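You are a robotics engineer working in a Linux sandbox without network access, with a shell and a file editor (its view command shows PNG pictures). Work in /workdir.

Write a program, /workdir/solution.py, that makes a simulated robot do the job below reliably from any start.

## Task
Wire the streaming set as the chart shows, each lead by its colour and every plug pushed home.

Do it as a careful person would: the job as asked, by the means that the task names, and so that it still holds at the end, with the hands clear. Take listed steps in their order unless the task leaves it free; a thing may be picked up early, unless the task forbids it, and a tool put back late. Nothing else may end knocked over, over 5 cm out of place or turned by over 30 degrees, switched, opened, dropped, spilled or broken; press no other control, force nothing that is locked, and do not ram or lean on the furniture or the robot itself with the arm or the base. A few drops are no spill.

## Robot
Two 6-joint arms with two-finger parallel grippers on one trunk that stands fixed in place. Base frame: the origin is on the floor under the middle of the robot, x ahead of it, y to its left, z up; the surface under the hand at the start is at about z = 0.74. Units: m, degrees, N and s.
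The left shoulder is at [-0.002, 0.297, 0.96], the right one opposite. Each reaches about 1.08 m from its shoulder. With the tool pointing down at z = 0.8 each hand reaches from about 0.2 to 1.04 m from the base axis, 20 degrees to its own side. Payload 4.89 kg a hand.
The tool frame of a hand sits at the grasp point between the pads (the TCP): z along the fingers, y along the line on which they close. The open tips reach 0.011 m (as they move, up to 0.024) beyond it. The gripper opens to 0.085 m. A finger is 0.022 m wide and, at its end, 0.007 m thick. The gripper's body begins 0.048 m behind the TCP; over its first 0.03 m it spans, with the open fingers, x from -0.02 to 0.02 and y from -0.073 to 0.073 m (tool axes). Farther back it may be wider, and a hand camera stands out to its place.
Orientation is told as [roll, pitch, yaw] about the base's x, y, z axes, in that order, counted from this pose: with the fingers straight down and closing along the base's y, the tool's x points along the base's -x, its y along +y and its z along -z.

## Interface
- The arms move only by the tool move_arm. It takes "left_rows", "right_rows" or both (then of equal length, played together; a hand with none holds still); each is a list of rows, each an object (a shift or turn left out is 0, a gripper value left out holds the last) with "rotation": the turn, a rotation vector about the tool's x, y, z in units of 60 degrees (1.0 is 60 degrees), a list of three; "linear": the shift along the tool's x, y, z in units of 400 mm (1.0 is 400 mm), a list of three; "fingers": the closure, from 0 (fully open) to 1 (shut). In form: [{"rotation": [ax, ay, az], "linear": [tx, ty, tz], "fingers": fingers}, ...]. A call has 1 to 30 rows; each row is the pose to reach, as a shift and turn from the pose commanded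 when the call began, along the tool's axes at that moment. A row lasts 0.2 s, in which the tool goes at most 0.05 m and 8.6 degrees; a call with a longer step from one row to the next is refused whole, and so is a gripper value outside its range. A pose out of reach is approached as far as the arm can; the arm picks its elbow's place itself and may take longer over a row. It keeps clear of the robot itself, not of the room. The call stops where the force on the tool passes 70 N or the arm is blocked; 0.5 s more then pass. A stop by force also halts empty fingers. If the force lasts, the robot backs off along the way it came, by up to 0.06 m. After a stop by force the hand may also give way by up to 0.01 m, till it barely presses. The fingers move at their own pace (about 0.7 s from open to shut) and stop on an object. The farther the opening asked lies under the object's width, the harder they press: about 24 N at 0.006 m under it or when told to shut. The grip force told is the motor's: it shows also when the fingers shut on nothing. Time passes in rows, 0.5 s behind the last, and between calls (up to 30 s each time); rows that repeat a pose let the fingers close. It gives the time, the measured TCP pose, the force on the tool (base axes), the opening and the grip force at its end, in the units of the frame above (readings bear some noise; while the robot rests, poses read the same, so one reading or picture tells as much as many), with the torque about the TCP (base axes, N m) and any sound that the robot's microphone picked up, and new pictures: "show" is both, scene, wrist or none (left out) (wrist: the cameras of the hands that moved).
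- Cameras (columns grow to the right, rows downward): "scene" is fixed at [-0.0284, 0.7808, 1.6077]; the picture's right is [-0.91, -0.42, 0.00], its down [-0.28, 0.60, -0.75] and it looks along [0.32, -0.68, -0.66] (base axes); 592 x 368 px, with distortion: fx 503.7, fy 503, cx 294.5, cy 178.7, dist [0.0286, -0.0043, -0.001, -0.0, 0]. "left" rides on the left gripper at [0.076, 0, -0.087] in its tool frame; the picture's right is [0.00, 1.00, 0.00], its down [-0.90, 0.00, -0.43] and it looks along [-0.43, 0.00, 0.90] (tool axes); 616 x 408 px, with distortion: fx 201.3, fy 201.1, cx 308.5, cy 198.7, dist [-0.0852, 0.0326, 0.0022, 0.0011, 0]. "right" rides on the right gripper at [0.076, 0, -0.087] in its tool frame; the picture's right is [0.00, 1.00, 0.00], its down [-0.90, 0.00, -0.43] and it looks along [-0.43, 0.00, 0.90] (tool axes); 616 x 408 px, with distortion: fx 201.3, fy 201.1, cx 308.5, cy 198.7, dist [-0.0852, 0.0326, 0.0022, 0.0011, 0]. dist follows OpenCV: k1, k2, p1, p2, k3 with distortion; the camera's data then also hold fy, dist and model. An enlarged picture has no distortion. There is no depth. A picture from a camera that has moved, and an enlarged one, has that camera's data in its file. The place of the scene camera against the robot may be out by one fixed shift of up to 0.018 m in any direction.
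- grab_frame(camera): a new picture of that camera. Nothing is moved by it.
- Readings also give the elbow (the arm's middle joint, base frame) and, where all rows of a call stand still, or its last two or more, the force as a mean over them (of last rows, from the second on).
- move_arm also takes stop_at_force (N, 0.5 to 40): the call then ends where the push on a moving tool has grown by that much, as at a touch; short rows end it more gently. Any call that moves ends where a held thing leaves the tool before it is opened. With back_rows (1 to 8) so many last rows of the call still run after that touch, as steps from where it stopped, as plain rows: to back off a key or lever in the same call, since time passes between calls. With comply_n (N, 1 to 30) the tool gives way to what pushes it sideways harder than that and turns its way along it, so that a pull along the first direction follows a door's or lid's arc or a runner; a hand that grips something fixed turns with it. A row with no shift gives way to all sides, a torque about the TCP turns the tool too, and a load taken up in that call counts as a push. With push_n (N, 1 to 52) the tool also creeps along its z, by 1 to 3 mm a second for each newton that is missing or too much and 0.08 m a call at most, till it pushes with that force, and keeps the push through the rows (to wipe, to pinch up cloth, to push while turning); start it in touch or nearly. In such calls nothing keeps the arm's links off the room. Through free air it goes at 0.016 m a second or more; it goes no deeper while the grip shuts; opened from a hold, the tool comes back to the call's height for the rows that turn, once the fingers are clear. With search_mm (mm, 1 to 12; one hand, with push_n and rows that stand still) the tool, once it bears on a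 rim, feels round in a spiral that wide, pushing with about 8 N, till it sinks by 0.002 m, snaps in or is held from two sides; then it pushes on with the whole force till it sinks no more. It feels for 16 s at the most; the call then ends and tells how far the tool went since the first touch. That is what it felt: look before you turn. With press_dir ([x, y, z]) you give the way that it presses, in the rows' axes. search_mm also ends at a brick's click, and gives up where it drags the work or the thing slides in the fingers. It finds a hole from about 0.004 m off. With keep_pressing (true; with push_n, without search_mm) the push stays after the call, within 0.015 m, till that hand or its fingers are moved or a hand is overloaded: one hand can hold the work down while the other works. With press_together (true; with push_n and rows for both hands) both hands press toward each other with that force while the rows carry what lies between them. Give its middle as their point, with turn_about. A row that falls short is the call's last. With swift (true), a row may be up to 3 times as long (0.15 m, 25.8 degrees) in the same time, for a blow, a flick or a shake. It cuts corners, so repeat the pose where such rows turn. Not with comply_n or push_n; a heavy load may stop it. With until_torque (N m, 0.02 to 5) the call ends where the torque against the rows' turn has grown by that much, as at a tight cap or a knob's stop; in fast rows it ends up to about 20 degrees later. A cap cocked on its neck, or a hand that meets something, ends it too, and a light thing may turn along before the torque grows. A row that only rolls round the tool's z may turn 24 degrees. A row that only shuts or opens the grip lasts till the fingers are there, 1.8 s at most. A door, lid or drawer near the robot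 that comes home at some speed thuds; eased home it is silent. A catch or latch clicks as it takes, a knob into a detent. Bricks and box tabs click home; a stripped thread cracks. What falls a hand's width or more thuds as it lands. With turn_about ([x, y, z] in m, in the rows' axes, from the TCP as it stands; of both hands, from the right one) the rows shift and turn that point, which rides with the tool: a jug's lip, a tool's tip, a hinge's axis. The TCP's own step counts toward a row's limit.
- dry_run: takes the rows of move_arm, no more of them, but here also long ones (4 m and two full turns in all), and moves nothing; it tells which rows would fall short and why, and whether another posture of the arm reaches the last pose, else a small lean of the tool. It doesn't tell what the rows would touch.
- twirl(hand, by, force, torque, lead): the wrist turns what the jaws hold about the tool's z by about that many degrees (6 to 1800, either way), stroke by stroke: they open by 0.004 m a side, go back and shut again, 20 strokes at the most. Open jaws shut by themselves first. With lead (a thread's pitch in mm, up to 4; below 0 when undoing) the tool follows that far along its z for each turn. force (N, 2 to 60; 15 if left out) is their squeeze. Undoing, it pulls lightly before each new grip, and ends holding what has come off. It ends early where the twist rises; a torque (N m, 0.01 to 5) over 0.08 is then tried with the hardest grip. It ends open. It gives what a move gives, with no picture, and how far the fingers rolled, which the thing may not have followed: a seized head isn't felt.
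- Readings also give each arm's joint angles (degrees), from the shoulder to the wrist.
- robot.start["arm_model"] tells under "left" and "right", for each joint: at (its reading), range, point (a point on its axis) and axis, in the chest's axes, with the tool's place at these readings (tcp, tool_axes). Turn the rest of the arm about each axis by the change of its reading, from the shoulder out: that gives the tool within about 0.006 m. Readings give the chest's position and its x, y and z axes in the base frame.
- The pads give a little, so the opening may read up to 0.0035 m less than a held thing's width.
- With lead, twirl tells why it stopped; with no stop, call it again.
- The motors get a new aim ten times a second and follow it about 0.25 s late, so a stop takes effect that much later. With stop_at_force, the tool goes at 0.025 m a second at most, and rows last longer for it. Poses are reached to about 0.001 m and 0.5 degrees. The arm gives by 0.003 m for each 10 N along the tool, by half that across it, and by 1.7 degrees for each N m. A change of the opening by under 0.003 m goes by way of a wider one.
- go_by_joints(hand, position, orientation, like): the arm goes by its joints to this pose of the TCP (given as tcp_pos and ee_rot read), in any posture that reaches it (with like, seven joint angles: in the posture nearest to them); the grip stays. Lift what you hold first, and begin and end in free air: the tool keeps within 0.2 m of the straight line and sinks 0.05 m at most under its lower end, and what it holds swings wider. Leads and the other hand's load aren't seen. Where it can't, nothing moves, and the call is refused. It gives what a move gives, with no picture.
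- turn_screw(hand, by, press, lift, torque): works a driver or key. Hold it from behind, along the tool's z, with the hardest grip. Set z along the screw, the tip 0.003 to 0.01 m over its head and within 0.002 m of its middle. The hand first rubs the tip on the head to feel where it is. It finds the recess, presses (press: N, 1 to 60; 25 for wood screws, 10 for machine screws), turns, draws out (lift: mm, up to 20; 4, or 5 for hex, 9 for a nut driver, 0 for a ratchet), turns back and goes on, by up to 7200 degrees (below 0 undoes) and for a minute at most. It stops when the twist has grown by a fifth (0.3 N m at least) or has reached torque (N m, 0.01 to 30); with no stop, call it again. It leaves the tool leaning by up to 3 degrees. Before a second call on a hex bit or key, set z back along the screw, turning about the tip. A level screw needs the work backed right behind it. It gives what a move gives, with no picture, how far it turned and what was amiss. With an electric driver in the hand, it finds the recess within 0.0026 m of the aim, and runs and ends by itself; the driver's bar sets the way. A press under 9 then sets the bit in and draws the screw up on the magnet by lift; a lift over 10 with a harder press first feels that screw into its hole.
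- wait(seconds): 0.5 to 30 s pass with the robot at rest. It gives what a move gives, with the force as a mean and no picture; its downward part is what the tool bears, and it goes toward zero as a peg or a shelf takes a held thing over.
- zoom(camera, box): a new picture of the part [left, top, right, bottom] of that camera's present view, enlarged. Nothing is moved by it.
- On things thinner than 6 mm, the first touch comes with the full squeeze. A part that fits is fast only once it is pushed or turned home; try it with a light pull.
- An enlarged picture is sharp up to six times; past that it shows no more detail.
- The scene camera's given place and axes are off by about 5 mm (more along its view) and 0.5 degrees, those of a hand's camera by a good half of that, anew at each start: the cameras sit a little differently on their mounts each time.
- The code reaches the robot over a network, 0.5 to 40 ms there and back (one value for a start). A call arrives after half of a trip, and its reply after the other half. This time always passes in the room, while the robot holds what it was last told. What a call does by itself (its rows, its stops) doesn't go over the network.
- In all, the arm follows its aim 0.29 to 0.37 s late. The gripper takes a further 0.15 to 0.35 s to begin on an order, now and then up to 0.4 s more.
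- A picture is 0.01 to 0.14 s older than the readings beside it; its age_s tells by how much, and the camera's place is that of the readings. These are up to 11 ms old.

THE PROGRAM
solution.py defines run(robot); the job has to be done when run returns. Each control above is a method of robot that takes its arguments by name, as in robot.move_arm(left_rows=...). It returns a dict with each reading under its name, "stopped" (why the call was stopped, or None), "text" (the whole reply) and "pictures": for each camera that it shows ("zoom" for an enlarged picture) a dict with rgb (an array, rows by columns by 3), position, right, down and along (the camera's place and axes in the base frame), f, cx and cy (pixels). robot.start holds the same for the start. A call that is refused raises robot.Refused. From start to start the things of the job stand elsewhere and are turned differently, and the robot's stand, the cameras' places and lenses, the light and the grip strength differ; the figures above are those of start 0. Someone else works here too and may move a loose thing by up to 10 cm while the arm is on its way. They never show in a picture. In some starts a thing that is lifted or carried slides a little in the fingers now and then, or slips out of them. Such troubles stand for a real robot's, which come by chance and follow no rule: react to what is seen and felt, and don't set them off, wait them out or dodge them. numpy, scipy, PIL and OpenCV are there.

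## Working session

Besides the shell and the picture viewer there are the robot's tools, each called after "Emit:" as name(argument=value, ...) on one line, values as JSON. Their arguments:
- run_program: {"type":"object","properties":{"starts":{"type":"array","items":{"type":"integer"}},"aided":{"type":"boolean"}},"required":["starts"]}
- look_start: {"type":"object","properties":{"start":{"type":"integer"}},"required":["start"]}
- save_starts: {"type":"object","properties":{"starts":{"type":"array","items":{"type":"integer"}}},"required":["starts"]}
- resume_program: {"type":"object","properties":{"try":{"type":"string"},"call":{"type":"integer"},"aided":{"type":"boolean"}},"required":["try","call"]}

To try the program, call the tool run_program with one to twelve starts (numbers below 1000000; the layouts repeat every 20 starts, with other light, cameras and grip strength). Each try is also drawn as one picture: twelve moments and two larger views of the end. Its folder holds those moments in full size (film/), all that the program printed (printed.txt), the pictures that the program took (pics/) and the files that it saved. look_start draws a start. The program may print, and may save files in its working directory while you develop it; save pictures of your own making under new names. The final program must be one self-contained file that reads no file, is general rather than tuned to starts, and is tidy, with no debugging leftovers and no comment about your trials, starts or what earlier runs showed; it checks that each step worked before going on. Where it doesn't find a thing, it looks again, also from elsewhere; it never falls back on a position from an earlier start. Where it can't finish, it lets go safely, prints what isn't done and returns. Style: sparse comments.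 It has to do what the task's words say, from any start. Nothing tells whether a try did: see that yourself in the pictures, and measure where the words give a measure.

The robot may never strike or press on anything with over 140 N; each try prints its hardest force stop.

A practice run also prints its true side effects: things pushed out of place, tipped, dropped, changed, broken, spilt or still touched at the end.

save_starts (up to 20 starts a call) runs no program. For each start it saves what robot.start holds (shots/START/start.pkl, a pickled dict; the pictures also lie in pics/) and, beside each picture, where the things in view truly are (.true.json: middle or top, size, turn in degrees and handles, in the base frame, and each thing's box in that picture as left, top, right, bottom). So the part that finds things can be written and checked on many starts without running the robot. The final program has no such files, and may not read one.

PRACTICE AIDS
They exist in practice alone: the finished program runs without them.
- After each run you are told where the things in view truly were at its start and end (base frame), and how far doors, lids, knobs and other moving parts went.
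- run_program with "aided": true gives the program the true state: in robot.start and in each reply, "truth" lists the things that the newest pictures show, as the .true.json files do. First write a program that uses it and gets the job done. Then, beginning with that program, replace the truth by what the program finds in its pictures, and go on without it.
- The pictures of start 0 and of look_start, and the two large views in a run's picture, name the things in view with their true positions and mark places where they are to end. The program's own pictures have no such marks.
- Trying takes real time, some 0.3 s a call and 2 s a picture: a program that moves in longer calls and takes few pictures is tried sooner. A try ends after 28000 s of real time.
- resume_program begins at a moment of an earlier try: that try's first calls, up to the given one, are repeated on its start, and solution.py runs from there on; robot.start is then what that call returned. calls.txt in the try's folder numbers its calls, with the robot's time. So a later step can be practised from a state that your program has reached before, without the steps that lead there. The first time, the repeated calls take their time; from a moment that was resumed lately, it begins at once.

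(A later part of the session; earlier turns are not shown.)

Emit:
run_program(starts=[0], aided=true)

```text
start 0: the program ran to its end; ended at 271 s after 180 calls; force stops 0; side effects: none; picture: runs/007_start0/film.png
truly, at the start (base frame, m): red lead middle [0.441, -0.207, 0.743]; red plug middle [0.481, -0.002, 0.748], turned 110.0 degrees; red plug middle [0.398, -0.411, 0.748], turned 94.0 degrees; green lead middle [0.308, -0.009, 0.743]; green plug middle [0.326, 0.198, 0.748], turned 95.0 degrees; green plug middle [0.263, -0.213, 0.748], turned 103.0 degrees; blue lead middle [0.421, -0.111, 0.744]; blue plug middle [0.387, 0.096, 0.748], turned 132.0 degrees; blue plug middle [0.453, -0.317, 0.748], turned 96.0 degrees; yellow lead middle [0.329, -0.142, 0.743]; yellow plug middle [0.343, 0.066, 0.748], turned 81.0 degrees; yellow plug middle [0.312, -0.35, 0.748], turned 125.0 degrees; keycap box middle [0.545, -0.485, 0.748], turned -90.0 degrees; blue mailer left lid wing middle [0.548, -0.6, 0.741], turned to 0.0 degrees (shut 90.0, open 0.0); blue mailer left back ear middle [0.469, -0.591, 0.741], turned to 0.0 degrees (shut 90.0, open 0.0); blue mailer left inner wall middle [0.391, -0.518, 0.741], turned to -0.0 degrees (shut 90.0, open 0.0)
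truly, at the end (base frame, m): red lead middle [0.412, 0.001, 0.759]; red plug middle [0.514, 0.113, 0.78], turned -151.0 degrees; red plug middle [0.514, -0.092, 0.78], turned 147.0 degrees; green lead middle [0.398, -0.012, 0.76]; green plug middle [0.514, 0.033, 0.78], turned 146.0 degrees; green plug middle [0.514, -0.046, 0.78], turned -17.0 degrees; blue lead middle [0.43, -0.17, 0.769]; blue plug middle [0.514, -0.184, 0.78], turned -100.0 degrees; blue plug middle [0.514, -0.263, 0.78], turned 121.0 degrees; yellow lead middle [0.408, -0.245, 0.765]; yellow plug middle [0.513, -0.138, 0.78], turned 27.0 degrees; yellow plug middle [0.514, -0.343, 0.78], turned 122.0 degrees
truly, parts that move: blue mailer left lid wing turns from 90 (shut) to 0 (open) degrees: 0 at the start, 0 to 0 on the way, 0 at the end; blue mailer left back ear turns from 90 (shut) to 0 (open) degrees: 0 at the start, 0 to 0 on the way, 0 at the end; blue mailer left inner wall turns from 90 (shut) to 0 (open) degrees: -0 at the start, -0 to -0 on the way, -0 at the end; blue mailer left wall top turns from 90 (shut) to 0 (open) degrees: -0 at the start, -0 to -0 on the way, -0 at the end; blue mailer left outer wall turns from 90 (shut) to 0 (open) degrees: -0 at the start, -0 to -0 on the way, -0 at the end; blue mailer left front ear turns from 90 (shut) to 0 (open) degrees: -0 at the start, -0 to -0 on the way, -0 at the end
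0.016 [ 0.0026  0.     -0.0187] [-0.0007  0.0004  0.0002  0.0098  0.1    -0.2   ] [-0.04 -0.11  0.07]
   lifted 0.016 [ 0.2 -0.5  0.4]
   carried 0.016 [ 0.34 -0.01 -0.02] None
   held [ 0.0026  0.     -0.0187] (array([ 0.00252657,  0.        , -0.01867692]), 0.0)
   error [ 0.0006  0.0002  0.0002  0.1103 -0.1    -0.1   ]
   entered True [ 0.0001  0.0003  0.0002  0.1103 -0.1    -0.1   ] [ 0.7  0.3 -0.9]
   pushed True [-0.0011  0.0001  0.0003  0.0102 -0.6     0.    ] [-12.1    0.03   2.02]
yellow plug is home in socket 5 207.0
   seen green [-0.255 -0.09 ] -110 1.27
   seen green [-0.196  0.304] 90 1.25
   seen yellow [-0.001  0.323] -90 0.64
   seen red [-0.043  0.377] -179 0.61
   option green 2 left 9.01 Grasp(cost=0.0, tilt=0, slide=0, height=0.002)
   option green 1 left 7.51 Grasp(cost=0.0, tilt=0, slide=0, height=0.002)
next: green 1 left
   sighted [-0.1945  0.3035] 87 1.31
   grasp Grasp(cost=0.0, tilt=0, slide=0, height=0.002)
   gripped 0.0159 [ 0.0045  0.     -0.0191] [-0.0004 -0.0014  0.0007  0.0102 -0.3     0.    ] [ 0.07 -0.02 -0.07]
   lifted 0.0159 [-0.1 -0.7 -0.7]
   carried 0.0159 [ 0.   -0.08 -0.2 ] None
   held [ 0.0045  0.     -0.0191] (array([ 0.00356575,  0.        , -0.01914679]), 0.0)
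   error [ 0.0004 -0.0001 -0.0003  0.1102  0.      0.2   ]
   entered True [-0.      0.      0.0002  0.0091 -0.3     0.2   ] [-1.9 -1.6 -1.7]
   pushed True [-0.0005  0.0001  0.0002 -0.0898 -0.6     0.    ] [-16.56  -0.9    2.53]
green plug is home in socket 2 233.4
   seen green [-0.259 -0.126] -104 1.25
   seen yellow [-0.002  0.322] -90 0.63
   seen red [-0.044  0.377] 180 0.62
   seen red [-0.002  0.372] -90 0.62
   option green 2 left 0.0 Grasp(cost=0.0, tilt=0, slide=0, height=0.002)
next: green 2 left
   sighted [-0.2576 -0.1243] -104 1.33
   grasp Grasp(cost=0.0, tilt=0, slide=0, height=0.002)
   gripped 0.0161 [ 0.0023  0.     -0.0172] [-0.0008 -0.0006 -0.0013 -0.3895 -0.2    -0.1   ] [0.67 0.07 0.97]
   lifted 0.0161 [-0.5 -0.6 -0.1]
   carried 0.0161 [ 0.21 -0.21 -0.35] None
   held [ 0.0023  0.     -0.0172] (array([ 0.00209649,  0.        , -0.01716109]), 0.0)
   error [-0.0003  0.0002  0.0001  0.2109 -0.4    -0.1   ]
   entered True [ 0.0004  0.0002 -0.0002 -0.0905  0.2    -0.2   ] [-0.2  1.2 -0.7]
   pushed True [-0.0004  0.0001 -0.0003  0.0105 -0.2    -0.1   ] [-14.04   3.53   5.68]
green plug is home in socket 3 261.2
   seen red [-0.044  0.377] 178 0.63
   seen yellow [-0.002  0.322] -90 0.6
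   seen red [-0.008  0.376] -2 0.6
HOME 8
```

View /workdir/runs/007_start0/film.png

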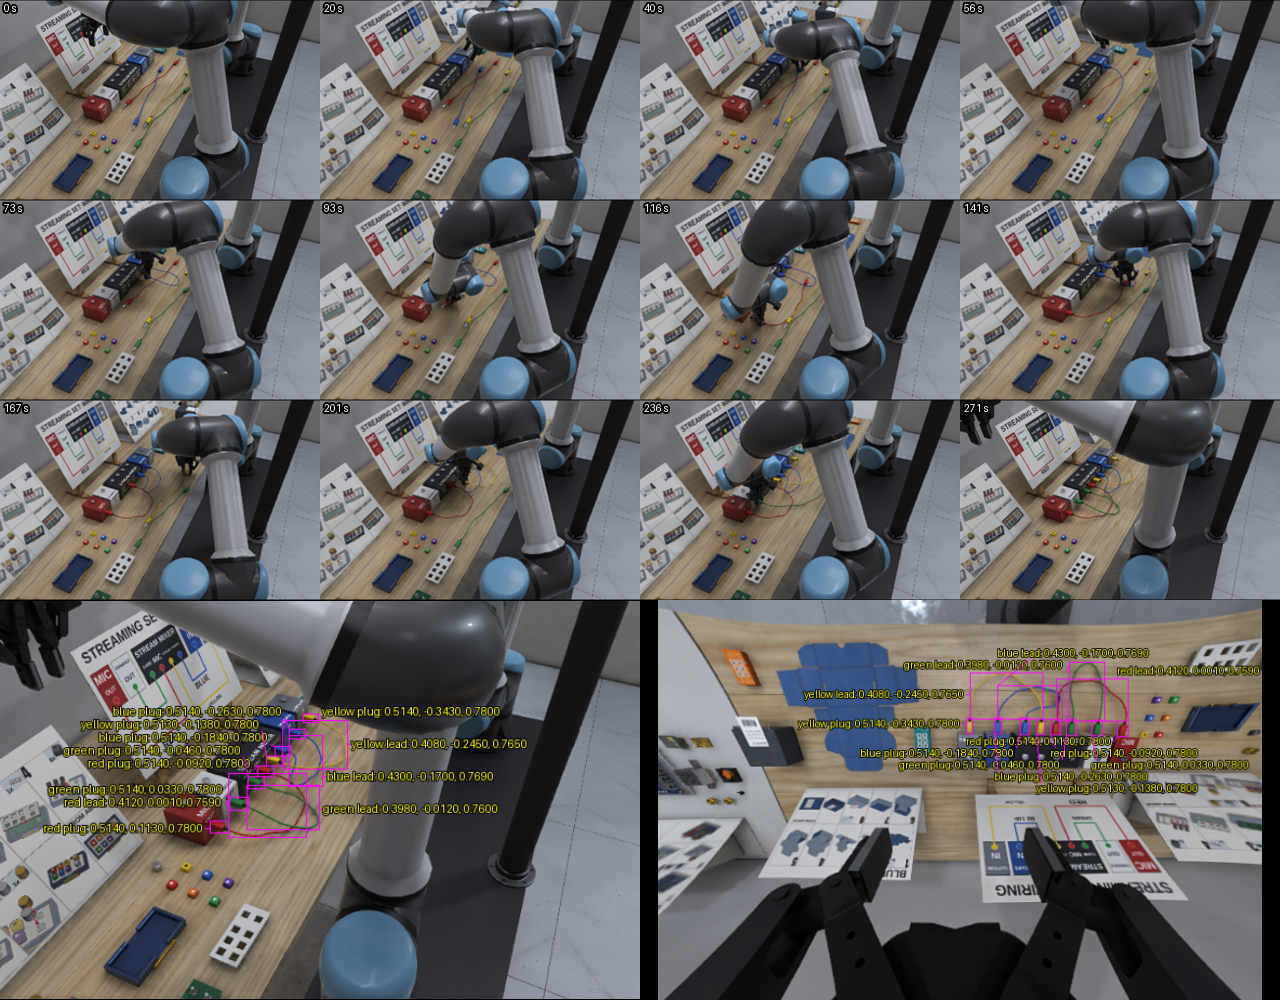

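```bash
cd /workdir; grep -v "seen\|option" runs/007_start0/printed.txt | head -120; ls runs/007_start0 runs/007_start0/film
```

```text
row match 7.11215
calibrated left 20 0.055 [-0.0017  0.0027  0.0011  0.0054  0.0013  0.0006] [ 0.5204 -0.115   0.739 ] -0.01 [ 0.2281  0.1481  0.069   0.023  -0.023  -0.069  -0.1481 -0.2281]
chart votes {('red', 'green', 'green', 'red', 'yellow', 'blue', 'blue', 'yellow'): 65}
chart, left to right: red, green, green, red, yellow, blue, blue, yellow
next: blue 6 left
   sighted [-0.0677 -0.1925] -86 1.33
   grasp Grasp(cost=0.0, tilt=0, slide=0, height=0.002)
   gripped 0.0162 [ 0.0037  0.     -0.02  ] [ 0.0002  0.0006  0.0016 -0.0884 -0.4    -0.2   ] [-0.1  -0.13 -0.06]
   lifted 0.0162 [0.3 0.5 0.1]
   carried 0.0162 [ 0.48  0.24 -0.28] None
   held [ 0.0037  0.     -0.02  ] (array([ 0.00407496,  0.        , -0.02004505]), 0.0)
   error [-0.0005  0.0008  0.0004  0.01    0.1    -0.1   ]
   entered True [ 0.0007 -0.      0.      0.3102  0.      0.    ] [-0.7  2.9 -0.7]
   pushed True [ 0.0004  0.0002  0.      0.1067 -0.5     0.4   ] [-12.07   2.94   0.96]
blue plug is home in socket 7 51.4
next: blue 5 left
   sighted [-0.1337  0.1689] 79 1.29
   grasp Grasp(cost=0.0, tilt=0, slide=0, height=0.002)
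   gripped 0.0159 [ 0.002   0.     -0.0196] [0.0002 0.001  0.0011 0.0102 0.     0.1   ] [0.07 0.3  0.46]
   lifted 0.0159 [-0.8  0.4 -0.9]
   carried 0.0159 [ 0.04  0.06 -0.38] None
   held [ 0.002   0.     -0.0196] (array([ 0.00186814,  0.        , -0.01957   ]), 0.0)
   error [-0.     -0.0008 -0.0002  0.0102 -0.3     0.    ]
   entered True [-0.0003  0.0008 -0.0005 -0.0914  0.3    -0.3   ] [-1.6 -1.9  0.5]
   pushed True [ 0.0005  0.0005 -0.0003 -0.0891 -0.2    -0.2   ] [-12.58  -0.41   1.82]
blue plug is home in socket 6 77.8
next: red 0 left
   sighted [-0.0396  0.1034] 78 1.3
   grasp Grasp(cost=0.48, tilt=-16, slide=0, height=np.float64(0.0067883844721569825))
   gripped 0.018 [ 0.0039  0.     -0.0231] [ 0.0012 -0.0012  0.0002 -0.3189  0.1041 -0.2   ] [-0.01  0.06  1.04]
   lifted 0.0175 [ 0.5 -1.1 -0.6]
   carried 0.0175 [ 0.   -0.05 -0.39] None
red plug: the plug sits askew
next: red 0 left
   sighted [-0.0711  0.2317] 9 1.3
   grasp Grasp(cost=0.0, tilt=0, slide=0, height=0.002)
   gripped 0.0161 [ 0.0034  0.     -0.0201] [-0.0005  0.0003  0.0016  0.2102 -0.      0.1   ] [ 0.26  0.03 -0.01]
   lifted 0.0161 [1.2 0.2 0. ]
   carried 0.0161 [ 0.27 -0.57 -0.21] None
   held [ 0.0034  0.     -0.0201] (array([ 0.00339583,  0.        , -0.02006944]), 0.0)
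   error [-0.     -0.0004 -0.0003 -0.0907 -0.5     0.1   ]
   entered True [ 0.0014  0.0002 -0.0007 -0.0909  0.2    -0.3   ] [-1.  -1.7 -0.3]
   pushed True [ 0.0004 -0.0002 -0.0005  0.2102  0.1     0.    ] [-13.32  -0.9    4.94]
red plug is home in socket 1 126.0
next: red 3 left
   sighted [-0.1396 -0.0965] -86 1.21
   grasp Grasp(cost=0.096, tilt=0, slide=0.008, height=0.002)
   gripped 0.0158 [ 0.0049  0.     -0.0175] [-0.0016  0.0019 -0.001   0.0102  0.4     0.    ] [-0.09  0.18  0.34]
   lifted 0.0158 [-0.2 -0.7 -0.3]
   carried 0.0158 [ 0.21 -0.16 -0.21] None
   held [ 0.0049  0.     -0.0175] (array([ 0.00455377,  0.        , -0.01750462]), 0.0)
   error [ 0.0009 -0.0005  0.0006 -0.1898  0.      0.1   ]
   entered True [-0.0004 -0.0001  0.0002  0.4098 -0.1     0.2   ] [ 0.2  0.4 -0.2]
   pushed True [ 0.0004 -0.0002  0.0003  0.4076 -0.5     0.3   ] [-12.93   2.07   2.55]
red plug is home in socket 4 153.3
next: yellow 7 left
   sighted [-0.2074 -0.225 ] -93 1.31
   grasp Grasp(cost=0.0, tilt=0, slide=0, height=0.002)
   gripped 0.0158 [ 0.0025  0.     -0.0177] [ 0.0001 -0.0004 -0.0008 -0.0904  0.1    -0.3   ] [-0.2   0.15  0.04]
   lifted 0.0158 [-0.2  0.  -0.2]
   carried 0.0158 [ 0.28  0.02 -0.6 ] None
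   held [ 0.0025  0.     -0.0177] (array([ 0.0020244 ,  0.        , -0.01767487]), 0.0)
   error [ 0.0006  0.0002 -0.0008  0.3102  0.1     0.    ]
   entered True [-0.0006  0.0003  0.0001  0.31    0.1    -0.1   ] [ 0.6 -1.3 -0.2]
   pushed True [-0.0006  0.0002  0.0002  0.0081 -0.3     0.4   ] [-12.1    1.56   2.44]
yellow plug is home in socket 8 179.8
next: yellow 4 left
   sighted [-0.189   0.0786] 93 1.29
   grasp Grasp(cost=0.0, tilt=0, slide=0, height=0.002)
   gripped 0.016 [ 0.0026  0.     -0.0187] [-0.0007  0.0004  0.0002  0.0098  0.1    -0.2   ] [-0.04 -0.11  0.07]
   lifted 0.016 [ 0.2 -0.5  0.4]
   carried 0.016 [ 0.34 -0.01 -0.02] None
   held [ 0.0026  0.     -0.0187] (array([ 0.00252657,  0.        , -0.01867692]), 0.0)
   error [ 0.0006  0.0002  0.0002  0.1103 -0.1    -0.1   ]
   entered True [ 0.0001  0.0003  0.0002  0.1103 -0.1    -0.1   ] [ 0.7  0.3 -0.9]
   pushed True [-0.0011  0.0001  0.0003  0.0102 -0.6     0.    ] [-12.1    0.03   2.02]
yellow plug is home in socket 5 207.0
next: green 1 left
   sighted [-0.1945  0.3035] 87 1.31
   grasp Grasp(cost=0.0, tilt=0, slide=0, height=0.002)
   gripped 0.0159 [ 0.0045  0.     -0.0191] [-0.0004 -0.0014  0.0007  0.0102 -0.3     0.    ] [ 0.07 -0.02 -0.07]
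   lifted 0.0159 [-0.1 -0.7 -0.7]
   carried 0.0159 [ 0.   -0.08 -0.2 ] None
   held [ 0.0045  0.     -0.0191] (array([ 0.00356575,  0.        , -0.01914679]), 0.0)
   error [ 0.0004 -0.0001 -0.0003  0.1102  0.      0.2   ]
   entered True [-0.      0.      0.0002  0.0091 -0.3     0.2   ] [-1.9 -1.6 -1.7]
   pushed True [-0.0005  0.0001  0.0002 -0.0898 -0.6     0.    ] [-16.56  -0.9    2.53]
green plug is home in socket 2 233.4
next: green 2 left
   sighted [-0.2576 -0.1243] -104 1.33
   grasp Grasp(cost=0.0, tilt=0, slide=0, height=0.002)
   gripped 0.0161 [ 0.0023  0.     -0.0172] [-0.0008 -0.0006 -0.0013 -0.3895 -0.2    -0.1   ] [0.67 0.07 0.97]
   lifted 0.0161 [-0.5 -0.6 -0.1]
   carried 0.0161 [ 0.21 -0.21 -0.35] None
   held [ 0.0023  0.     -0.0172] (array([ 0.00209649,  0.        , -0.01716109]), 0.0)
   error [-0.0003  0.0002  0.0001  0.2109 -0.4    -0.1   ]
   entered True [ 0.0004  0.0002 -0.0002 -0.0905  0.2    -0.2   ] [-0.2  1.2 -0.7]
   pushed True [-0.0004  0.0001 -0.0003  0.0105 -0.2    -0.1   ] [-14.04   3.53   5.68]
green plug is home in socket 3 261.2
HOME 8
runs/007_start0:
calls.txt
film
film.png
log.pkl
pics
printed.txt
solution.py

runs/007_start0/film:
00_0s.png
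01_20s.png
02_40s.png
03_56s.png
04_73s.png
05_93s.png
06_116s.png
07_141s.png
08_167s.png
09_201s.png
10_236s.png
11_271s.png
```

```bash
cd /workdir && cat > dev/wrap.py <<'EOF'


_run = run
_debug = []
_print = print
def print(*a):
    _debug.append(" ".join(str(x) for x in a))
    if not _debug[-1].startswith(("   ", "next", "row match", "chart", "calibrated")) and "is home" not in _debug[-1]:
        _print(*a)
def run(robot):
    import pickle, traceback
    np.set_printoptions(suppress=True, linewidth=200)
    log = []
    class Rec:
        Refused = robot.Refused
        start = robot.start
        def __getattr__(self, name):
            def call(**kw):
                r = getattr(robot, name)(**kw)
                s = dict(r); s['pictures'] = {k: {a: b for a, b in v.items() if a != 'rgb'} for k, v in r.get('pictures', {}).items()}
                log.append((name, kw, s))
                if name == 'zoom':
                    _debug.append("   [zoom %d call %d t=%s]" % (sum(n == 'zoom' for n, _, _ in log), len(log), r.get('time_s')))
                elif r.get('stopped') or 'heard' in r['text'] and 'snap' not in r['text'] or 'out of reach' in r['text']:
                    _debug.append("   [call %d stopped=%s %s]" % (len(log), r.get('stopped'), [l for l in r['text'].splitlines() if 'heard' in l or 'reach' in l]))
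                return r
            return call
    try:
        _run(Rec())
    except Exception:
        print(traceback.format_exc())
    pickle.dump((robot.start, log), open('log.pkl', 'wb'))
    open('debug.txt', 'w').write("\n".join(_debug) + "\n")
EOF
cat dev/main.py dev/wrap.py > solution.py
```

```text
(no output)
```

Emit:
run_program(starts=[1,2,3,4,5,6], aided=true)

```text
start 1: the program ran to its end; ended at 164 s after 110 calls; force stops 0; side effects: none; picture: runs/008_start1/film.png
truly, at the start (base frame, m): red lead middle [0.392, -0.119, 0.743]; red plug middle [0.419, 0.082, 0.748], turned 88.0 degrees; red plug middle [0.367, -0.32, 0.748], turned 83.0 degrees; green lead middle [0.297, 0.09, 0.743]; green plug middle [0.284, 0.299, 0.748], turned 107.0 degrees; green plug middle [0.311, -0.118, 0.748], turned 116.0 degrees; blue lead middle [0.391, -0.012, 0.744]; blue plug middle [0.384, 0.197, 0.748], turned 94.0 degrees; blue plug middle [0.41, -0.219, 0.748], turned 98.0 degrees; yellow lead middle [0.27, -0.108, 0.743]; yellow plug middle [0.308, 0.097, 0.748], turned 76.0 degrees; yellow plug middle [0.233, -0.314, 0.748], turned 109.0 degrees; keycap box middle [0.495, -0.385, 0.748], turned -90.0 degrees; silver knob middle [0.525, 0.34, 0.748], turned -90.0 degrees; leaflet middle [0.694, 0.5, 0.873], turned -90.0 degrees; yellow keycap middle [0.47, 0.315, 0.746], turned -90.0 degrees
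truly, at the end (base frame, m): red lead middle [0.361, 0.104, 0.758]; red plug middle [0.464, 0.213, 0.78], turned -64.0 degrees; red plug middle [0.464, 0.008, 0.78], turned 13.0 degrees; green lead middle [0.293, 0.089, 0.743]; green plug middle [0.284, 0.299, 0.748], turned -152.0 degrees; green plug middle [0.288, -0.12, 0.748], turned 43.0 degrees; blue lead middle [0.393, -0.066, 0.774]; blue plug middle [0.464, -0.084, 0.78], turned -68.0 degrees; blue plug middle [0.464, -0.163, 0.78], turned -38.0 degrees; yellow lead middle [0.269, -0.108, 0.743]; yellow plug middle [0.308, 0.097, 0.748], turned 88.0 degrees; yellow plug middle [0.233, -0.314, 0.748], turned 105.0 degrees
truly, parts that move: blue mailer left inner wall turns from 90 (shut) to 0 (open) degrees: -0 at the start, -0 to -0 on the way, -0 at the end; blue mailer left wall top turns from 90 (shut) to 0 (open) degrees: -0 at the start, -0 to -0 on the way, -0 at the end; blue mailer left back ear turns from 90 (shut) to 0 (open) degrees: 0 at the start, 0 to 0 on the way, 0 at the end; blue mailer left outer wall turns from 90 (shut) to 0 (open) degrees: -0 at the start, -0 to -0 on the way, -0 at the end
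not done: the other hand does not see the sockets

start 2: the program ran to its end; ended at 272 s after 190 calls; force stops 0; side effects: none; picture: runs/008_start2/film.png
truly, at the start (base frame, m): red lead middle [0.432, -0.026, 0.743]; red plug middle [0.434, 0.183, 0.748], turned 118.0 degrees; red plug middle [0.43, -0.235, 0.748], turned 106.0 degrees; green lead middle [0.354, -0.042, 0.743]; green plug middle [0.355, 0.167, 0.748], turned 100.0 degrees; green plug middle [0.352, -0.251, 0.748], turned 106.0 degrees; blue lead middle [0.469, 0.082, 0.743]; blue plug middle [0.474, 0.291, 0.748], turned 94.0 degrees; blue plug middle [0.464, -0.127, 0.748], turned 120.0 degrees; yellow lead middle [0.393, -0.04, 0.743]; yellow plug middle [0.394, 0.169, 0.748], turned 95.0 degrees; yellow plug middle [0.393, -0.249, 0.748], turned 117.0 degrees; yellow keycap middle [0.57, 0.365, 0.746], turned -90.0 degrees; silver knob middle [0.625, 0.39, 0.748], turned -90.0 degrees; blue keycap middle [0.52, 0.365, 0.746], turned -90.0 degrees; red keycap middle [0.57, 0.415, 0.746], turned -90.0 degrees
truly, at the end (base frame, m): red lead middle [0.462, 0.151, 0.759]; red plug middle [0.564, 0.263, 0.78], turned -54.0 degrees; red plug middle [0.564, 0.058, 0.78], turned 177.0 degrees; green lead middle [0.448, 0.138, 0.761]; green plug middle [0.563, 0.183, 0.78], turned 28.0 degrees; green plug middle [0.564, 0.104, 0.78], turned -137.0 degrees; blue lead middle [0.481, -0.019, 0.769]; blue plug middle [0.564, -0.034, 0.78], turned 50.0 degrees; blue plug middle [0.564, -0.113, 0.78], turned 85.0 degrees; yellow lead middle [0.459, -0.096, 0.764]; yellow plug middle [0.564, 0.012, 0.78], turned -170.0 degrees; yellow plug middle [0.564, -0.193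, 0.78], turned 167.0 degrees
truly, parts that move: blue mailer left inner wall turns from 90 (shut) to 0 (open) degrees: -0 at the start, -0 to -0 on the way, -0 at the end; blue mailer left wall top turns from 90 (shut) to 0 (open) degrees: -0 at the start, -0 to -0 on the way, -0 at the end; blue mailer left back ear turns from 90 (shut) to 0 (open) degrees: 0 at the start, 0 to 0 on the way, 0 at the end; blue mailer left outer wall turns from 90 (shut) to 0 (open) degrees: -0 at the start, -0 to -0 on the way, -0 at the end; blue mailer left front ear turns from 90 (shut) to 0 (open) degrees: -0 at the start, -0 to -0 on the way, -0 at the end
red plug: the plug did not snap in
HOME 8

start 3: the program ran to its end; ended at 162 s after 104 calls; force stops 0; side effects: none; picture: runs/008_start3/film.png
truly, at the start (base frame, m): red lead middle [0.319, -0.157, 0.743]; red plug middle [0.345, 0.05, 0.748], turned 112.0 degrees; red plug middle [0.292, -0.365, 0.748], turned 101.0 degrees; green lead middle [0.223, -0.056, 0.743]; green plug middle [0.22, -0.265, 0.748], turned 106.0 degrees; blue lead middle [0.403, -0.159, 0.743]; blue plug middle [0.43, 0.048, 0.748], turned 90.0 degrees; blue plug middle [0.375, -0.366, 0.748], turned 116.0 degrees; yellow lead middle [0.352, -0.035, 0.743]; yellow plug middle [0.345, 0.174, 0.748], turned 92.0 degrees; yellow plug middle [0.358, -0.244, 0.748], turned 123.0 degrees; silver knob middle [0.525, 0.29, 0.748], turned -90.0 degrees; keycap box middle [0.495, -0.435, 0.748], turned -90.0 degrees; leaflet middle [0.694, 0.45, 0.873], turned -90.0 degrees; leaflet middle [0.754, -0.66, 0.873], turned -90.0 degrees; yellow keycap middle [0.47, 0.265, 0.746], turned -90.0 degrees
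truly, at the end (base frame, m): red lead middle [0.31, -0.181, 0.743]; red plug middle [0.343, 0.025, 0.748], turned 105.0 degrees; red plug middle [0.29, -0.389, 0.748], turned 96.0 degrees; green lead middle [0.223, -0.056, 0.743]; green plug middle [0.226, 0.153, 0.748], turned 99.0 degrees; green plug middle [0.22, -0.265, 0.748], turned 106.0 degrees; blue lead middle [0.349, -0.181, 0.76]; blue plug middle [0.464, -0.134, 0.78], turned -78.0 degrees; blue plug middle [0.464, -0.213, 0.78], turned 88.0 degrees; yellow lead middle [0.363, -0.16, 0.752]; yellow plug middle [0.363, 0.044, 0.748], turned 176.0 degrees; yellow plug middle [0.464, -0.293, 0.78], turned 140.0 degrees
truly, parts that move: blue mailer left inner wall turns from 90 (shut) to 0 (open) degrees: -0 at the start, -0 to -0 on the way, -0 at the end; blue mailer left wall top turns from 90 (shut) to 0 (open) degrees: -0 at the start, -0 to -0 on the way, -0 at the end; blue mailer left back ear turns from 90 (shut) to 0 (open) degrees: 0 at the start, 0 to 0 on the way, 0 at the end; blue mailer left outer wall turns from 90 (shut) to 0 (open) degrees: -0 at the start, -0 to -0 on the way, -0 at the end; blue mailer left lid wing turns from 90 (shut) to 0 (open) degrees: 0 at the start, 0 to 0 on the way, 0 at the end
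yellow plug: the fingers met something
not done: the other hand does not see the sockets

start 4: the program ran to its end; ended at 216 s after 147 calls; force stops 0; side effects: none; picture: runs/008_start4/film.png
truly, at the start (base frame, m): red lead middle [0.354, -0.116, 0.743]; red plug middle [0.332, 0.091, 0.748], turned 124.0 degrees; red plug middle [0.377, -0.324, 0.748], turned 113.0 degrees; green lead middle [0.273, 0.086, 0.743]; green plug middle [0.291, 0.294, 0.748], turned 97.0 degrees; green plug middle [0.257, -0.122, 0.748], turned 105.0 degrees; blue lead middle [0.366, 0.034, 0.743]; blue plug middle [0.344, 0.241, 0.748], turned 102.0 degrees; blue plug middle [0.388, -0.174, 0.748], turned 128.0 degrees; yellow lead middle [0.274, -0.119, 0.743]; yellow plug middle [0.282, 0.089, 0.748], turned 98.0 degrees; yellow plug middle [0.265, -0.328, 0.748], turned 114.0 degrees; keycap box middle [0.495, -0.385, 0.748], turned -90.0 degrees; silver knob middle [0.525, 0.34, 0.748], turned -90.0 degrees; yellow keycap middle [0.47, 0.315, 0.746], turned -90.0 degrees; blue keycap middle [0.42, 0.315, 0.746], turned -90.0 degrees
truly, at the end (base frame, m): red lead middle [0.362, 0.102, 0.758]; red plug middle [0.464, 0.213, 0.78], turned -162.0 degrees; red plug middle [0.464, 0.008, 0.78], turned -157.0 degrees; green lead middle [0.273, 0.086, 0.743]; green plug middle [0.291, 0.294, 0.748], turned 98.0 degrees; green plug middle [0.257, -0.122, 0.748], turned 104.0 degrees; blue lead middle [0.383, -0.069, 0.769]; blue plug middle [0.464, -0.084, 0.78], turned -60.0 degrees; blue plug middle [0.464, -0.163, 0.78], turned -144.0 degrees; yellow lead middle [0.358, -0.146, 0.764]; yellow plug middle [0.463, -0.038, 0.78], turned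 -168.0 degrees; yellow plug middle [0.464, -0.243, 0.78], turned -139.0 degrees
truly, parts that move: blue mailer left inner wall turns from 90 (shut) to 0 (open) degrees: -0 at the start, -0 to -0 on the way, -0 at the end; blue mailer left wall top turns from 90 (shut) to 0 (open) degrees: -0 at the start, -0 to -0 on the way, -0 at the end; blue mailer left back ear turns from 90 (shut) to 0 (open) degrees: 0 at the start, 0 to 0 on the way, 0 at the end; blue mailer left outer wall turns from 90 (shut) to 0 (open) degrees: -0 at the start, -0 to -0 on the way, -0 at the end; blue mailer left front ear turns from 90 (shut) to 0 (open) degrees: -0 at the start, -0 to -0 on the way, -0 at the end
not done: the other hand does not see the sockets

start 5: the program ran to its end; ended at 216 s after 147 calls; force stops 0; side effects: none; picture: runs/008_start5/film.png
truly, at the start (base frame, m): red lead middle [0.395, 0.048, 0.743]; red plug middle [0.398, 0.257, 0.748], turned 117.0 degrees; red plug middle [0.391, -0.161, 0.748], turned 106.0 degrees; green lead middle [0.293, 0.074, 0.743]; green plug middle [0.293, 0.283, 0.748], turned 100.0 degrees; green plug middle [0.293, -0.135, 0.748], turned 107.0 degrees; blue lead middle [0.439, 0.059, 0.743]; blue plug middle [0.45, 0.267, 0.748], turned 93.0 degrees; blue plug middle [0.429, -0.15, 0.748], turned 119.0 degrees; yellow lead middle [0.466, -0.041, 0.743]; yellow plug middle [0.462, 0.168, 0.748], turned 97.0 degrees; yellow plug middle [0.471, -0.25, 0.748], turned 119.0 degrees; keycap box middle [0.545, -0.335, 0.748], turned -90.0 degrees; silver knob middle [0.575, 0.39, 0.748], turned -90.0 degrees; leaflet middle [0.744, 0.55, 0.873], turned -90.0 degrees; blue mailer left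 inner wall middle [0.391, -0.368, 0.741], turned to -0.0 degrees (shut 90.0, open 0.0)
truly, at the end (base frame, m): red lead middle [0.414, 0.144, 0.759]; red plug middle [0.513, 0.263, 0.78], turned 63.0 degrees; red plug middle [0.514, 0.058, 0.78], turned 130.0 degrees; green lead middle [0.293, 0.074, 0.743]; green plug middle [0.293, 0.283, 0.748], turned 100.0 degrees; green plug middle [0.293, -0.135, 0.748], turned 107.0 degrees; blue lead middle [0.427, -0.021, 0.769]; blue plug middle [0.514, -0.034, 0.78], turned -73.0 degrees; blue plug middle [0.514, -0.113, 0.78], turned 118.0 degrees; yellow lead middle [0.434, -0.052, 0.773]; yellow plug middle [0.514, 0.012, 0.78], turned -84.0 degrees; yellow plug middle [0.514, -0.193, 0.78], turned -79.0 degrees
truly, parts that move: blue mailer left inner wall turns from 90 (shut) to 0 (open) degrees: -0 at the start, -0 to -0 on the way, -0 at the end; blue mailer left wall top turns from 90 (shut) to 0 (open) degrees: -0 at the start, -0 to -0 on the way, -0 at the end; blue mailer left back ear turns from 90 (shut) to 0 (open) degrees: 0 at the start, 0 to 0 on the way, 0 at the end; blue mailer left outer wall turns from 90 (shut) to 0 (open) degrees: -0 at the start, -0 to -0 on the way, -0 at the end
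not done: the other hand does not see the sockets

start 6: the program ran to its end; ended at 245 s after 167 calls; force stops 0; side effects: none; picture: runs/008_start6/film.png
truly, at the start (base frame, m): red lead middle [0.356, -0.222, 0.743]; red plug middle [0.347, -0.013, 0.748], turned 121.0 degrees; red plug middle [0.365, -0.431, 0.748], turned 109.0 degrees; green lead middle [0.243, -0.132, 0.743]; green plug middle [0.241, 0.077, 0.748], turned 101.0 degrees; green plug middle [0.246, -0.341, 0.748], turned 108.0 degrees; blue lead middle [0.412, -0.121, 0.743]; blue plug middle [0.388, 0.087, 0.748], turned 102.0 degrees; blue plug middle [0.437, -0.328, 0.748], turned 129.0 degrees; yellow lead middle [0.263, -0.025, 0.743]; yellow plug middle [0.242, 0.183, 0.748], turned 101.0 degrees; yellow plug middle [0.283, -0.233, 0.748], turned 123.0 degrees; keycap box middle [0.495, -0.485, 0.748], turned -90.0 degrees; yellow keycap middle [0.47, 0.215, 0.746], turned -90.0 degrees; silver knob middle [0.525, 0.24, 0.748], turned -90.0 degrees; blue keycap middle [0.42, 0.215, 0.746], turned -90.0 degrees
truly, at the end (base frame, m): red lead middle [0.361, 0.002, 0.758]; red plug middle [0.464, 0.113, 0.78], turned 116.0 degrees; red plug middle [0.463, -0.092, 0.78], turned 115.0 degrees; green lead middle [0.348, -0.011, 0.761]; green plug middle [0.464, 0.033, 0.78], turned -90.0 degrees; green plug middle [0.464, -0.046, 0.78], turned 60.0 degrees; blue lead middle [0.382, -0.17, 0.769]; blue plug middle [0.464, -0.184, 0.78], turned 71.0 degrees; blue plug middle [0.464, -0.263, 0.78], turned -89.0 degrees; yellow lead middle [0.359, -0.245, 0.765]; yellow plug middle [0.464, -0.138, 0.78], turned -55.0 degrees; yellow plug middle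 [0.464, -0.343, 0.78], turned 126.0 degrees
truly, parts that move: blue mailer left inner wall turns from 90 (shut) to 0 (open) degrees: -0 at the start, -0 to -0 on the way, -0 at the end; blue mailer left wall top turns from 90 (shut) to 0 (open) degrees: -0 at the start, -0 to -0 on the way, -0 at the end; blue mailer left back ear turns from 90 (shut) to 0 (open) degrees: 0 at the start, 0 to 0 on the way, 0 at the end; blue mailer left outer wall turns from 90 (shut) to 0 (open) degrees: -0 at the start, -0 to -0 on the way, -0 at the end; blue mailer left front ear turns from 90 (shut) to 0 (open) degrees: -0 at the start, -0 to -0 on the way, -0 at the end
HOME 8
```

```bash
cd /workdir; for s in 1 3 4 5; do echo == $s; tail -22 runs/008_start$s/debug.txt; done
```

```text
== 1
   [zoom 26 call 92 t=None]
   seen green [-0.182 -0.096] -96 1.28
   seen yellow [-0.236 -0.292] -100 1.23
   seen green [-0.187  0.305] 95 1.21
   seen yellow [-0.165  0.104] 77 1.16
   seen red [-0.044  0.377] -180 0.62
   seen green [-0.101  0.385] 92 0.62
   seen yellow [-0.002  0.322] -90 0.6
   option green 2 left 8.19 Grasp(cost=0.0, tilt=0, slide=0, height=0.0047)
   option yellow 7 left 7.01 Grasp(cost=0.0, tilt=0, slide=0, height=0.002)
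   option green 1 left 14.9 Grasp(cost=0.0, tilt=0, slide=0, height=0.002)
   option yellow 4 left 9.07 Grasp(cost=0.5559999999999999, tilt=0, slide=-0.038, height=0.0047)
next: green 1 right
   [zoom 27 call 95 t=None]
   [zoom 28 call 97 t=None]
   [zoom 29 call 99 t=None]
   [zoom 30 call 101 t=None]
   [zoom 31 call 103 t=None]
   [zoom 32 call 105 t=None]
   [zoom 33 call 107 t=None]
   [zoom 34 call 109 t=None]
not done: the other hand does not see the sockets
== 3
   seen red [-0.18  -0.316] -93 1.22
   seen red [-0.13   0.081] 78 1.16
   seen yellow [-0.109  0.099] 85 1.12
   seen green [-0.002 -0.345] 171 0.7
   seen yellow [-0.002  0.322] -90 0.65
   seen red [-0.044  0.377] 180 0.64
   seen red [-0.002  0.371] -90 0.61
   option green 2 left 9.46 Grasp(cost=0.0, tilt=0, slide=0, height=0.002)
   option green 1 left 10.29 Grasp(cost=0.0, tilt=0, slide=0, height=0.002)
   option red 3 left 7.6 Grasp(cost=0.0, tilt=0, slide=0, height=0.002)
   option red 0 left 9.47 Grasp(cost=3.3666666666666667, tilt=0, slide=0, height=0.0047)
   option yellow 4 left 4.7 Grasp(cost=3.0, tilt=0, slide=0, height=0.0047)
next: yellow 4 right
   [zoom 26 call 89 t=None]
   [zoom 27 call 91 t=None]
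   [zoom 28 call 93 t=None]
   [zoom 29 call 95 t=None]
   [zoom 30 call 97 t=None]
   [zoom 31 call 99 t=None]
   [zoom 32 call 101 t=None]
   [zoom 33 call 103 t=None]
not done: the other hand does not see the sockets
== 4
   entered True [-0.0003  0.     -0.0013  0.3063 -0.1     0.1   ] [-1.7 -1.7 -4.1]
   pushed True [-0.0017 -0.0001 -0.0001  0.1046 -1.1     0.1   ] [-19.09  -0.92   0.35]
yellow plug is home in socket 5 180.4
   [zoom 33 call 128 t=None]
   [zoom 34 call 129 t=None]
   seen green [-0.213 -0.098] -96 1.28
   seen green [-0.18   0.301] 85 1.24
   seen yellow [-0.001  0.324] -90 0.63
   seen red [-0.044  0.377] 178 0.63
   seen green [-0.101  0.385] 94 0.61
   option green 2 left 8.43 Grasp(cost=0.0, tilt=0, slide=0, height=0.002)
   option green 1 left 14.32 Grasp(cost=0.0, tilt=0, slide=0, height=0.002)
next: green 1 right
   [zoom 35 call 132 t=None]
   [zoom 36 call 134 t=None]
   [zoom 37 call 136 t=None]
   [zoom 38 call 138 t=None]
   [zoom 39 call 140 t=None]
   [zoom 40 call 142 t=None]
   [zoom 41 call 144 t=None]
   [zoom 42 call 146 t=None]
not done: the other hand does not see the sockets
== 5
   entered True [-0.0007 -0.0001 -0.0002 -0.1712  0.     -0.2   ] [-1.4 -2.9 -1. ]
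   pushed True [-0.0001 -0.0005 -0.0002 -0.073  -0.5     0.2   ] [-12.18   0.04   1.38]
red plug is home in socket 4 180.2
   [zoom 33 call 128 t=None]
   [zoom 34 call 129 t=None]
   seen green [-0.229  0.241] 92 1.24
   seen green [-0.228 -0.161] -93 1.23
   seen green [-0.101  0.386] 92 0.64
   seen yellow [-0.002  0.323] -90 0.63
   seen red [-0.044  0.378] 179 0.61
   option green 1 left 14.5 Grasp(cost=0.0, tilt=0, slide=0, height=0.002)
   option green 2 left 9.07 Grasp(cost=0.0, tilt=0, slide=0, height=0.002)
next: green 1 right
   [zoom 35 call 132 t=None]
   [zoom 36 call 134 t=None]
   [zoom 37 call 136 t=None]
   [zoom 38 call 138 t=None]
   [zoom 39 call 140 t=None]
   [zoom 40 call 142 t=None]
   [zoom 41 call 144 t=None]
   [zoom 42 call 146 t=None]
not done: the other hand does not see the sockets
```

```bash
cd /workdir && grep -h "calibrated\|gripped\|pushed\|entered\|held\|touched\|plug:" runs/008_start[2,6]/debug.txt | cut -c1-150
```

```text
calibrated left 20 0.063 [-0.0007 -0.0016  0.0005  0.0017  0.004  -0.0032] [0.5701 0.0347 0.7396] 0.02 [ 0.2279  0.1479  0.0691  0.0231 -0.023  -0.068
   gripped 0.0159 [ 0.0039  0.     -0.0187] [-0.0002  0.0008  0.0002  0.0794 -0.1    -0.2   ] [-0.04 -0.14 -0.09]
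   held [ 0.0039  0.     -0.0187] (array([ 0.00580538,  0.        , -0.01872599]), 0.0)
   entered True [-0.0024 -0.0008 -0.0001  0.2791 -0.      0.5   ] [-7.9  3.9 -0.9]
   pushed False [ 0.0013  0.      0.0002  0.378  -0.1     0.6   ] [-12.28   7.67   2.74]
   pushed True [ 0.0034  0.0001 -0.0001  0.2773 -0.2     0.5   ] [-12.81   7.35   3.05]
   gripped 0.0158 [ 0.0028  0.     -0.0181] [ 0.0009 -0.0001 -0.0004 -0.0213  0.2    -0.1   ] [-0.12  0.07  0.01]
   held [ 0.0028  0.     -0.0181] (array([ 0.00183383,  0.        , -0.01814195]), 0.0)
   entered True [-0.0003  0.      0.0001 -0.0206 -0.2    -0.1   ] [-0.3  0.3  0.5]
   pushed True [-0.      0.0005  0.0005 -0.1197 -0.7    -0.1   ] [-14.48  -0.55   2.62]
   gripped 0.0162 [ 0.002  0.    -0.018] [-0.0019  0.0009 -0.0005  0.0791 -0.1     0.    ] [0.1  0.08 0.06]
   held [ 0.002  0.    -0.018] (array([ 0.00876553,  0.        , -0.01803014]), 0.0)
   entered True [-0.0005  0.0001 -0.0005 -0.2216  0.4    -0.1   ] [ 0.1  0.1 -0.6]
   pushed False [ 0.0007  0.0004  0.     -0.0213 -0.2     0.1   ] [-11.98   1.89   3.03]
   pushed False [ 0.002   0.0001  0.      0.0784 -0.2     0.2   ] [-11.88   3.58   2.65]
   pushed False [ 0.0042  0.0001  0.0003  0.1777 -0.4     0.2   ] [-12.24   4.42   0.92]
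red plug: the plug did not snap in
   gripped 0.0161 [ 0.0036  0.     -0.0175] [-0.0004 -0.0005 -0.001  -0.1209 -0.     -0.4   ] [ 0.18 -0.13 -0.12]
   held [ 0.0036  0.     -0.0175] (array([ 0.00938049,  0.        , -0.01753199]), 0.0)
   entered True [ 0.0002 -0.      0.0008 -0.0209 -0.1     0.    ] [-0.8 -0.2 -1. ]
   pushed False [ 0.0022  0.0004  0.0006  0.2765 -0.5     0.3   ] [-12.1    3.27   4.29]
   pushed False [ 0.0043  0.0002  0.0005  0.1773 -0.5     0.2   ] [-11.15   2.3    4.83]
   pushed True [ 0.006   0.0004  0.0005  0.1766 -0.7     0.2   ] [-12.08   2.32   2.72]
   gripped 0.016 [ 0.0048  0.     -0.0208] [-0.0014  0.0018 -0.0005  0.2796  0.3     0.1   ] [ 0.17 -0.16 -0.11]
   held [ 0.0048  0.     -0.0208] (array([ 0.00319852,  0.        , -0.02076122]), 0.0)
   entered True [ 0.0003  0.0003 -0.0002  0.1791  0.2     0.    ] [-0.8  0.  -0.3]
   pushed True [ 0.0001  0.0002  0.0003  0.1779 -0.7     0.1   ] [-15.2    4.52   2.98]
   gripped 0.0161 [ 0.0045  0.     -0.0195] [-0.0028  0.0014  0.001   0.2782 -0.5     0.1   ] [-0.18  0.08  0.21]
   held [ 0.0045  0.     -0.0195] (array([ 0.00294582,  0.        , -0.01949943]), 0.0)
   entered True [ 0.0008  0.0002 -0.0004  0.2791 -0.      0.2   ] [-2.4  5.8 -0.1]
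   pushed True [ 0.      0.0004  0.0002 -0.0241 -0.6     0.3   ] [-14.1    4.61   0.35]
   gripped 0.0163 [ 0.0044  0.     -0.021 ] [ 0.0006 -0.0013  0.0025 -0.2214 -0.3     0.1   ] [ 0.09  0.06 -0.15]
   held [ 0.0044  0.     -0.021 ] (array([ 0.00432466,  0.        , -0.02101185]), 0.0)
   entered True [-0.0014 -0.0001 -0.0006  0.0791 -0.1     0.    ] [-1.2  2.  -1.8]
   pushed True [ 0.0001 -0.     -0.0003  0.1777 -0.4     0.2   ] [-12.47   3.77   3.12]
   gripped 0.0158 [ 0.0016  0.     -0.0212] [ 0.0018  0.0014  0.0027 -0.0209 -0.      0.2   ] [0.14 0.03 0.04]
   held [ 0.0016  0.     -0.0212] (array([ 0.001966  ,  0.        , -0.02123967]), 0.0)
   entered True [-0.0008  0.0007  0.0002 -0.3211  0.1    -0.1   ] [0.3 0.6 0.3]
   pushed True [-0.      0.0005  0.0003 -0.1216 -0.4     0.1   ] [-12.7    4.19   3.13]
   gripped 0.0158 [ 0.0015  0.     -0.0197] [-0.0001 -0.0016  0.0012 -0.2209 -0.2     0.    ] [ 0.24 -0.01  0.35]
   held [ 0.0015  0.     -0.0197] (array([ 0.0003531 ,  0.        , -0.01972839]), 0.0)
   entered True [-0.0009  0.0009  0.0002  0.0796 -0.3    -0.1   ] [-3.5 -1.9 -4.6]
   pushed True [ 0.      0.0007  0.0002 -0.0185 -0.7    -0.2   ] [-13.63  -3.8   -2.54]
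calibrated left 20 0.1 [ 0.0036  0.0008  0.0004 -0.002  -0.0009  0.0032] [ 0.4707 -0.1146  0.7395] 0.03 [ 0.2281  0.148   0.069   0.0231 -0.0229 -0.06
   gripped 0.0176 [ 0.0028  0.     -0.0258] [ 0.0012 -0.0001  0.0012 -0.2658 -0.1071 -0.    ] [-0.45  0.32  0.87]
   held [ 0.0028  0.     -0.0258] (array([ 0.00251069,  0.        , -0.02580055]), 0.0)
   entered True [-0.0005  0.0005  0.0001  0.2726  0.      0.1   ] [-1.9  2.2  2.1]
   pushed True [-0.0007  0.0008  0.0003  0.2709 -0.5     0.2   ] [-12.16   4.12   4.14]
   gripped 0.0159 [ 0.0031  0.     -0.0185] [ 0.0001 -0.0002  0.     -0.0274  0.1     0.    ] [-0.12  0.2   0.03]
   held [ 0.0031  0.     -0.0185] (array([ 0.00249837,  0.        , -0.01854238]), 0.0)
   entered True [ 0.      0.0003  0.0002 -0.326  -0.2    -0.4   ] [-0.8 -2.2  0.9]
   pushed True [-0.0003 -0.0001  0.0004 -0.3225 -0.7    -0.4   ] [-12.95  -3.41   1.14]
   gripped 0.0161 [ 0.0031  0.     -0.0183] [ 0.0005 -0.0002 -0.0003  0.0721  0.3    -0.1   ] [0.07 0.04 0.02]
   held [ 0.0031  0.     -0.0183] (array([ 0.00313625,  0.        , -0.01825241]), 0.0)
   entered True [-0.0003 -0.0003 -0.0001 -0.2284  0.3    -0.2   ] [-1.5 -1.4 -0.8]
   pushed True [-0.0002 -0.0003  0.0003 -0.2263 -0.2    -0.3   ] [-13.31  -2.96   3.04]
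   gripped 0.0159 [ 0.0026  0.     -0.0188] [ 0.0006 -0.0002  0.0003 -0.1277  0.2    -0.1   ] [0.05 0.17 0.02]
   held [ 0.0026  0.     -0.0188] (array([ 0.00206632,  0.        , -0.01884705]), 0.0)
   entered True [-0.0003 -0.0001 -0.0001  0.0726  0.2     0.    ] [-0.8 -1.1 -0.9]
   pushed True [ 0.0007 -0.0002 -0.0001 -0.1281 -0.2     0.2   ] [-11.94   0.88   0.74]
   gripped 0.0159 [ 0.0035  0.     -0.021 ] [ 0.0004  0.0005 -0.0002  0.2737  0.2     0.3   ] [ 0.09 -0.02  0.26]
   held [ 0.0035  0.     -0.021 ] (array([ 0.00250089,  0.        , -0.02104723]), 0.0)
   entered True [-0.0001 -0.0001  0.0002  0.1721 -0.1     0.3   ] [-1.8  3.1  2.1]
   pushed True [-0.0006 -0.0002  0.0005  0.0677 -0.7     0.4   ] [-15.23   3.66   3.77]
   gripped 0.016 [ 0.0027  0.     -0.0185] [-0.0007  0.0003  0.      0.1728 -0.1    -0.1   ] [ 0.16 -0.39  0.18]
   held [ 0.0027  0.     -0.0185] (array([ 0.00133194,  0.        , -0.01853333]), 0.0)
   entered True [ 0.0005 -0.0003 -0.0002 -0.2272 -0.1    -0.1   ] [0.3 0.2 0.5]
   pushed True [-0.0004 -0.0003  0.     -0.2284 -0.3     0.2   ] [-14.25   1.82   2.  ]
   gripped 0.0161 [ 0.0022  0.     -0.0187] [-0.0002  0.0009  0.0002 -0.0274  0.      0.1   ] [ 0.03 -0.05 -0.02]
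   held [ 0.0022  0.     -0.0187] (array([ 0.00158937,  0.        , -0.01873613]), 0.0)
   entered True [ 0.0002 -0.0001  0.     -0.3274  0.1     0.    ] [-1.4 -1.5 -0.9]
   pushed True [-0.0003 -0.0003  0.     -0.4281 -0.4     0.1   ] [-15.55  -0.11   3.14]
   gripped 0.0159 [ 0.002   0.     -0.0181] [-0.     -0.001  -0.0004 -0.427  -0.1    -0.2   ] [-0.38 -0.03  0.16]
   held [ 0.002   0.     -0.0181] (array([ 0.00589506,  0.        , -0.01813407]), 0.0)
   entered True [-0.0008 -0.0001 -0.0003 -0.2277 -0.1     0.2   ] [-1.1 -1.  -1.4]
   pushed False [ 0.0002  0.0001 -0.0003 -0.2295 -0.6     0.2   ] [-12.02   0.57  -0.63]
   pushed False [ 0.0018  0.     -0.0005 -0.3295 -0.6     0.2   ] [-11.75  -0.47  -1.15]
   pushed True [ 0.0037 -0.0001 -0.0004 -0.2305 -0.6     0.3   ] [-12.69   0.26  -0.77]
```

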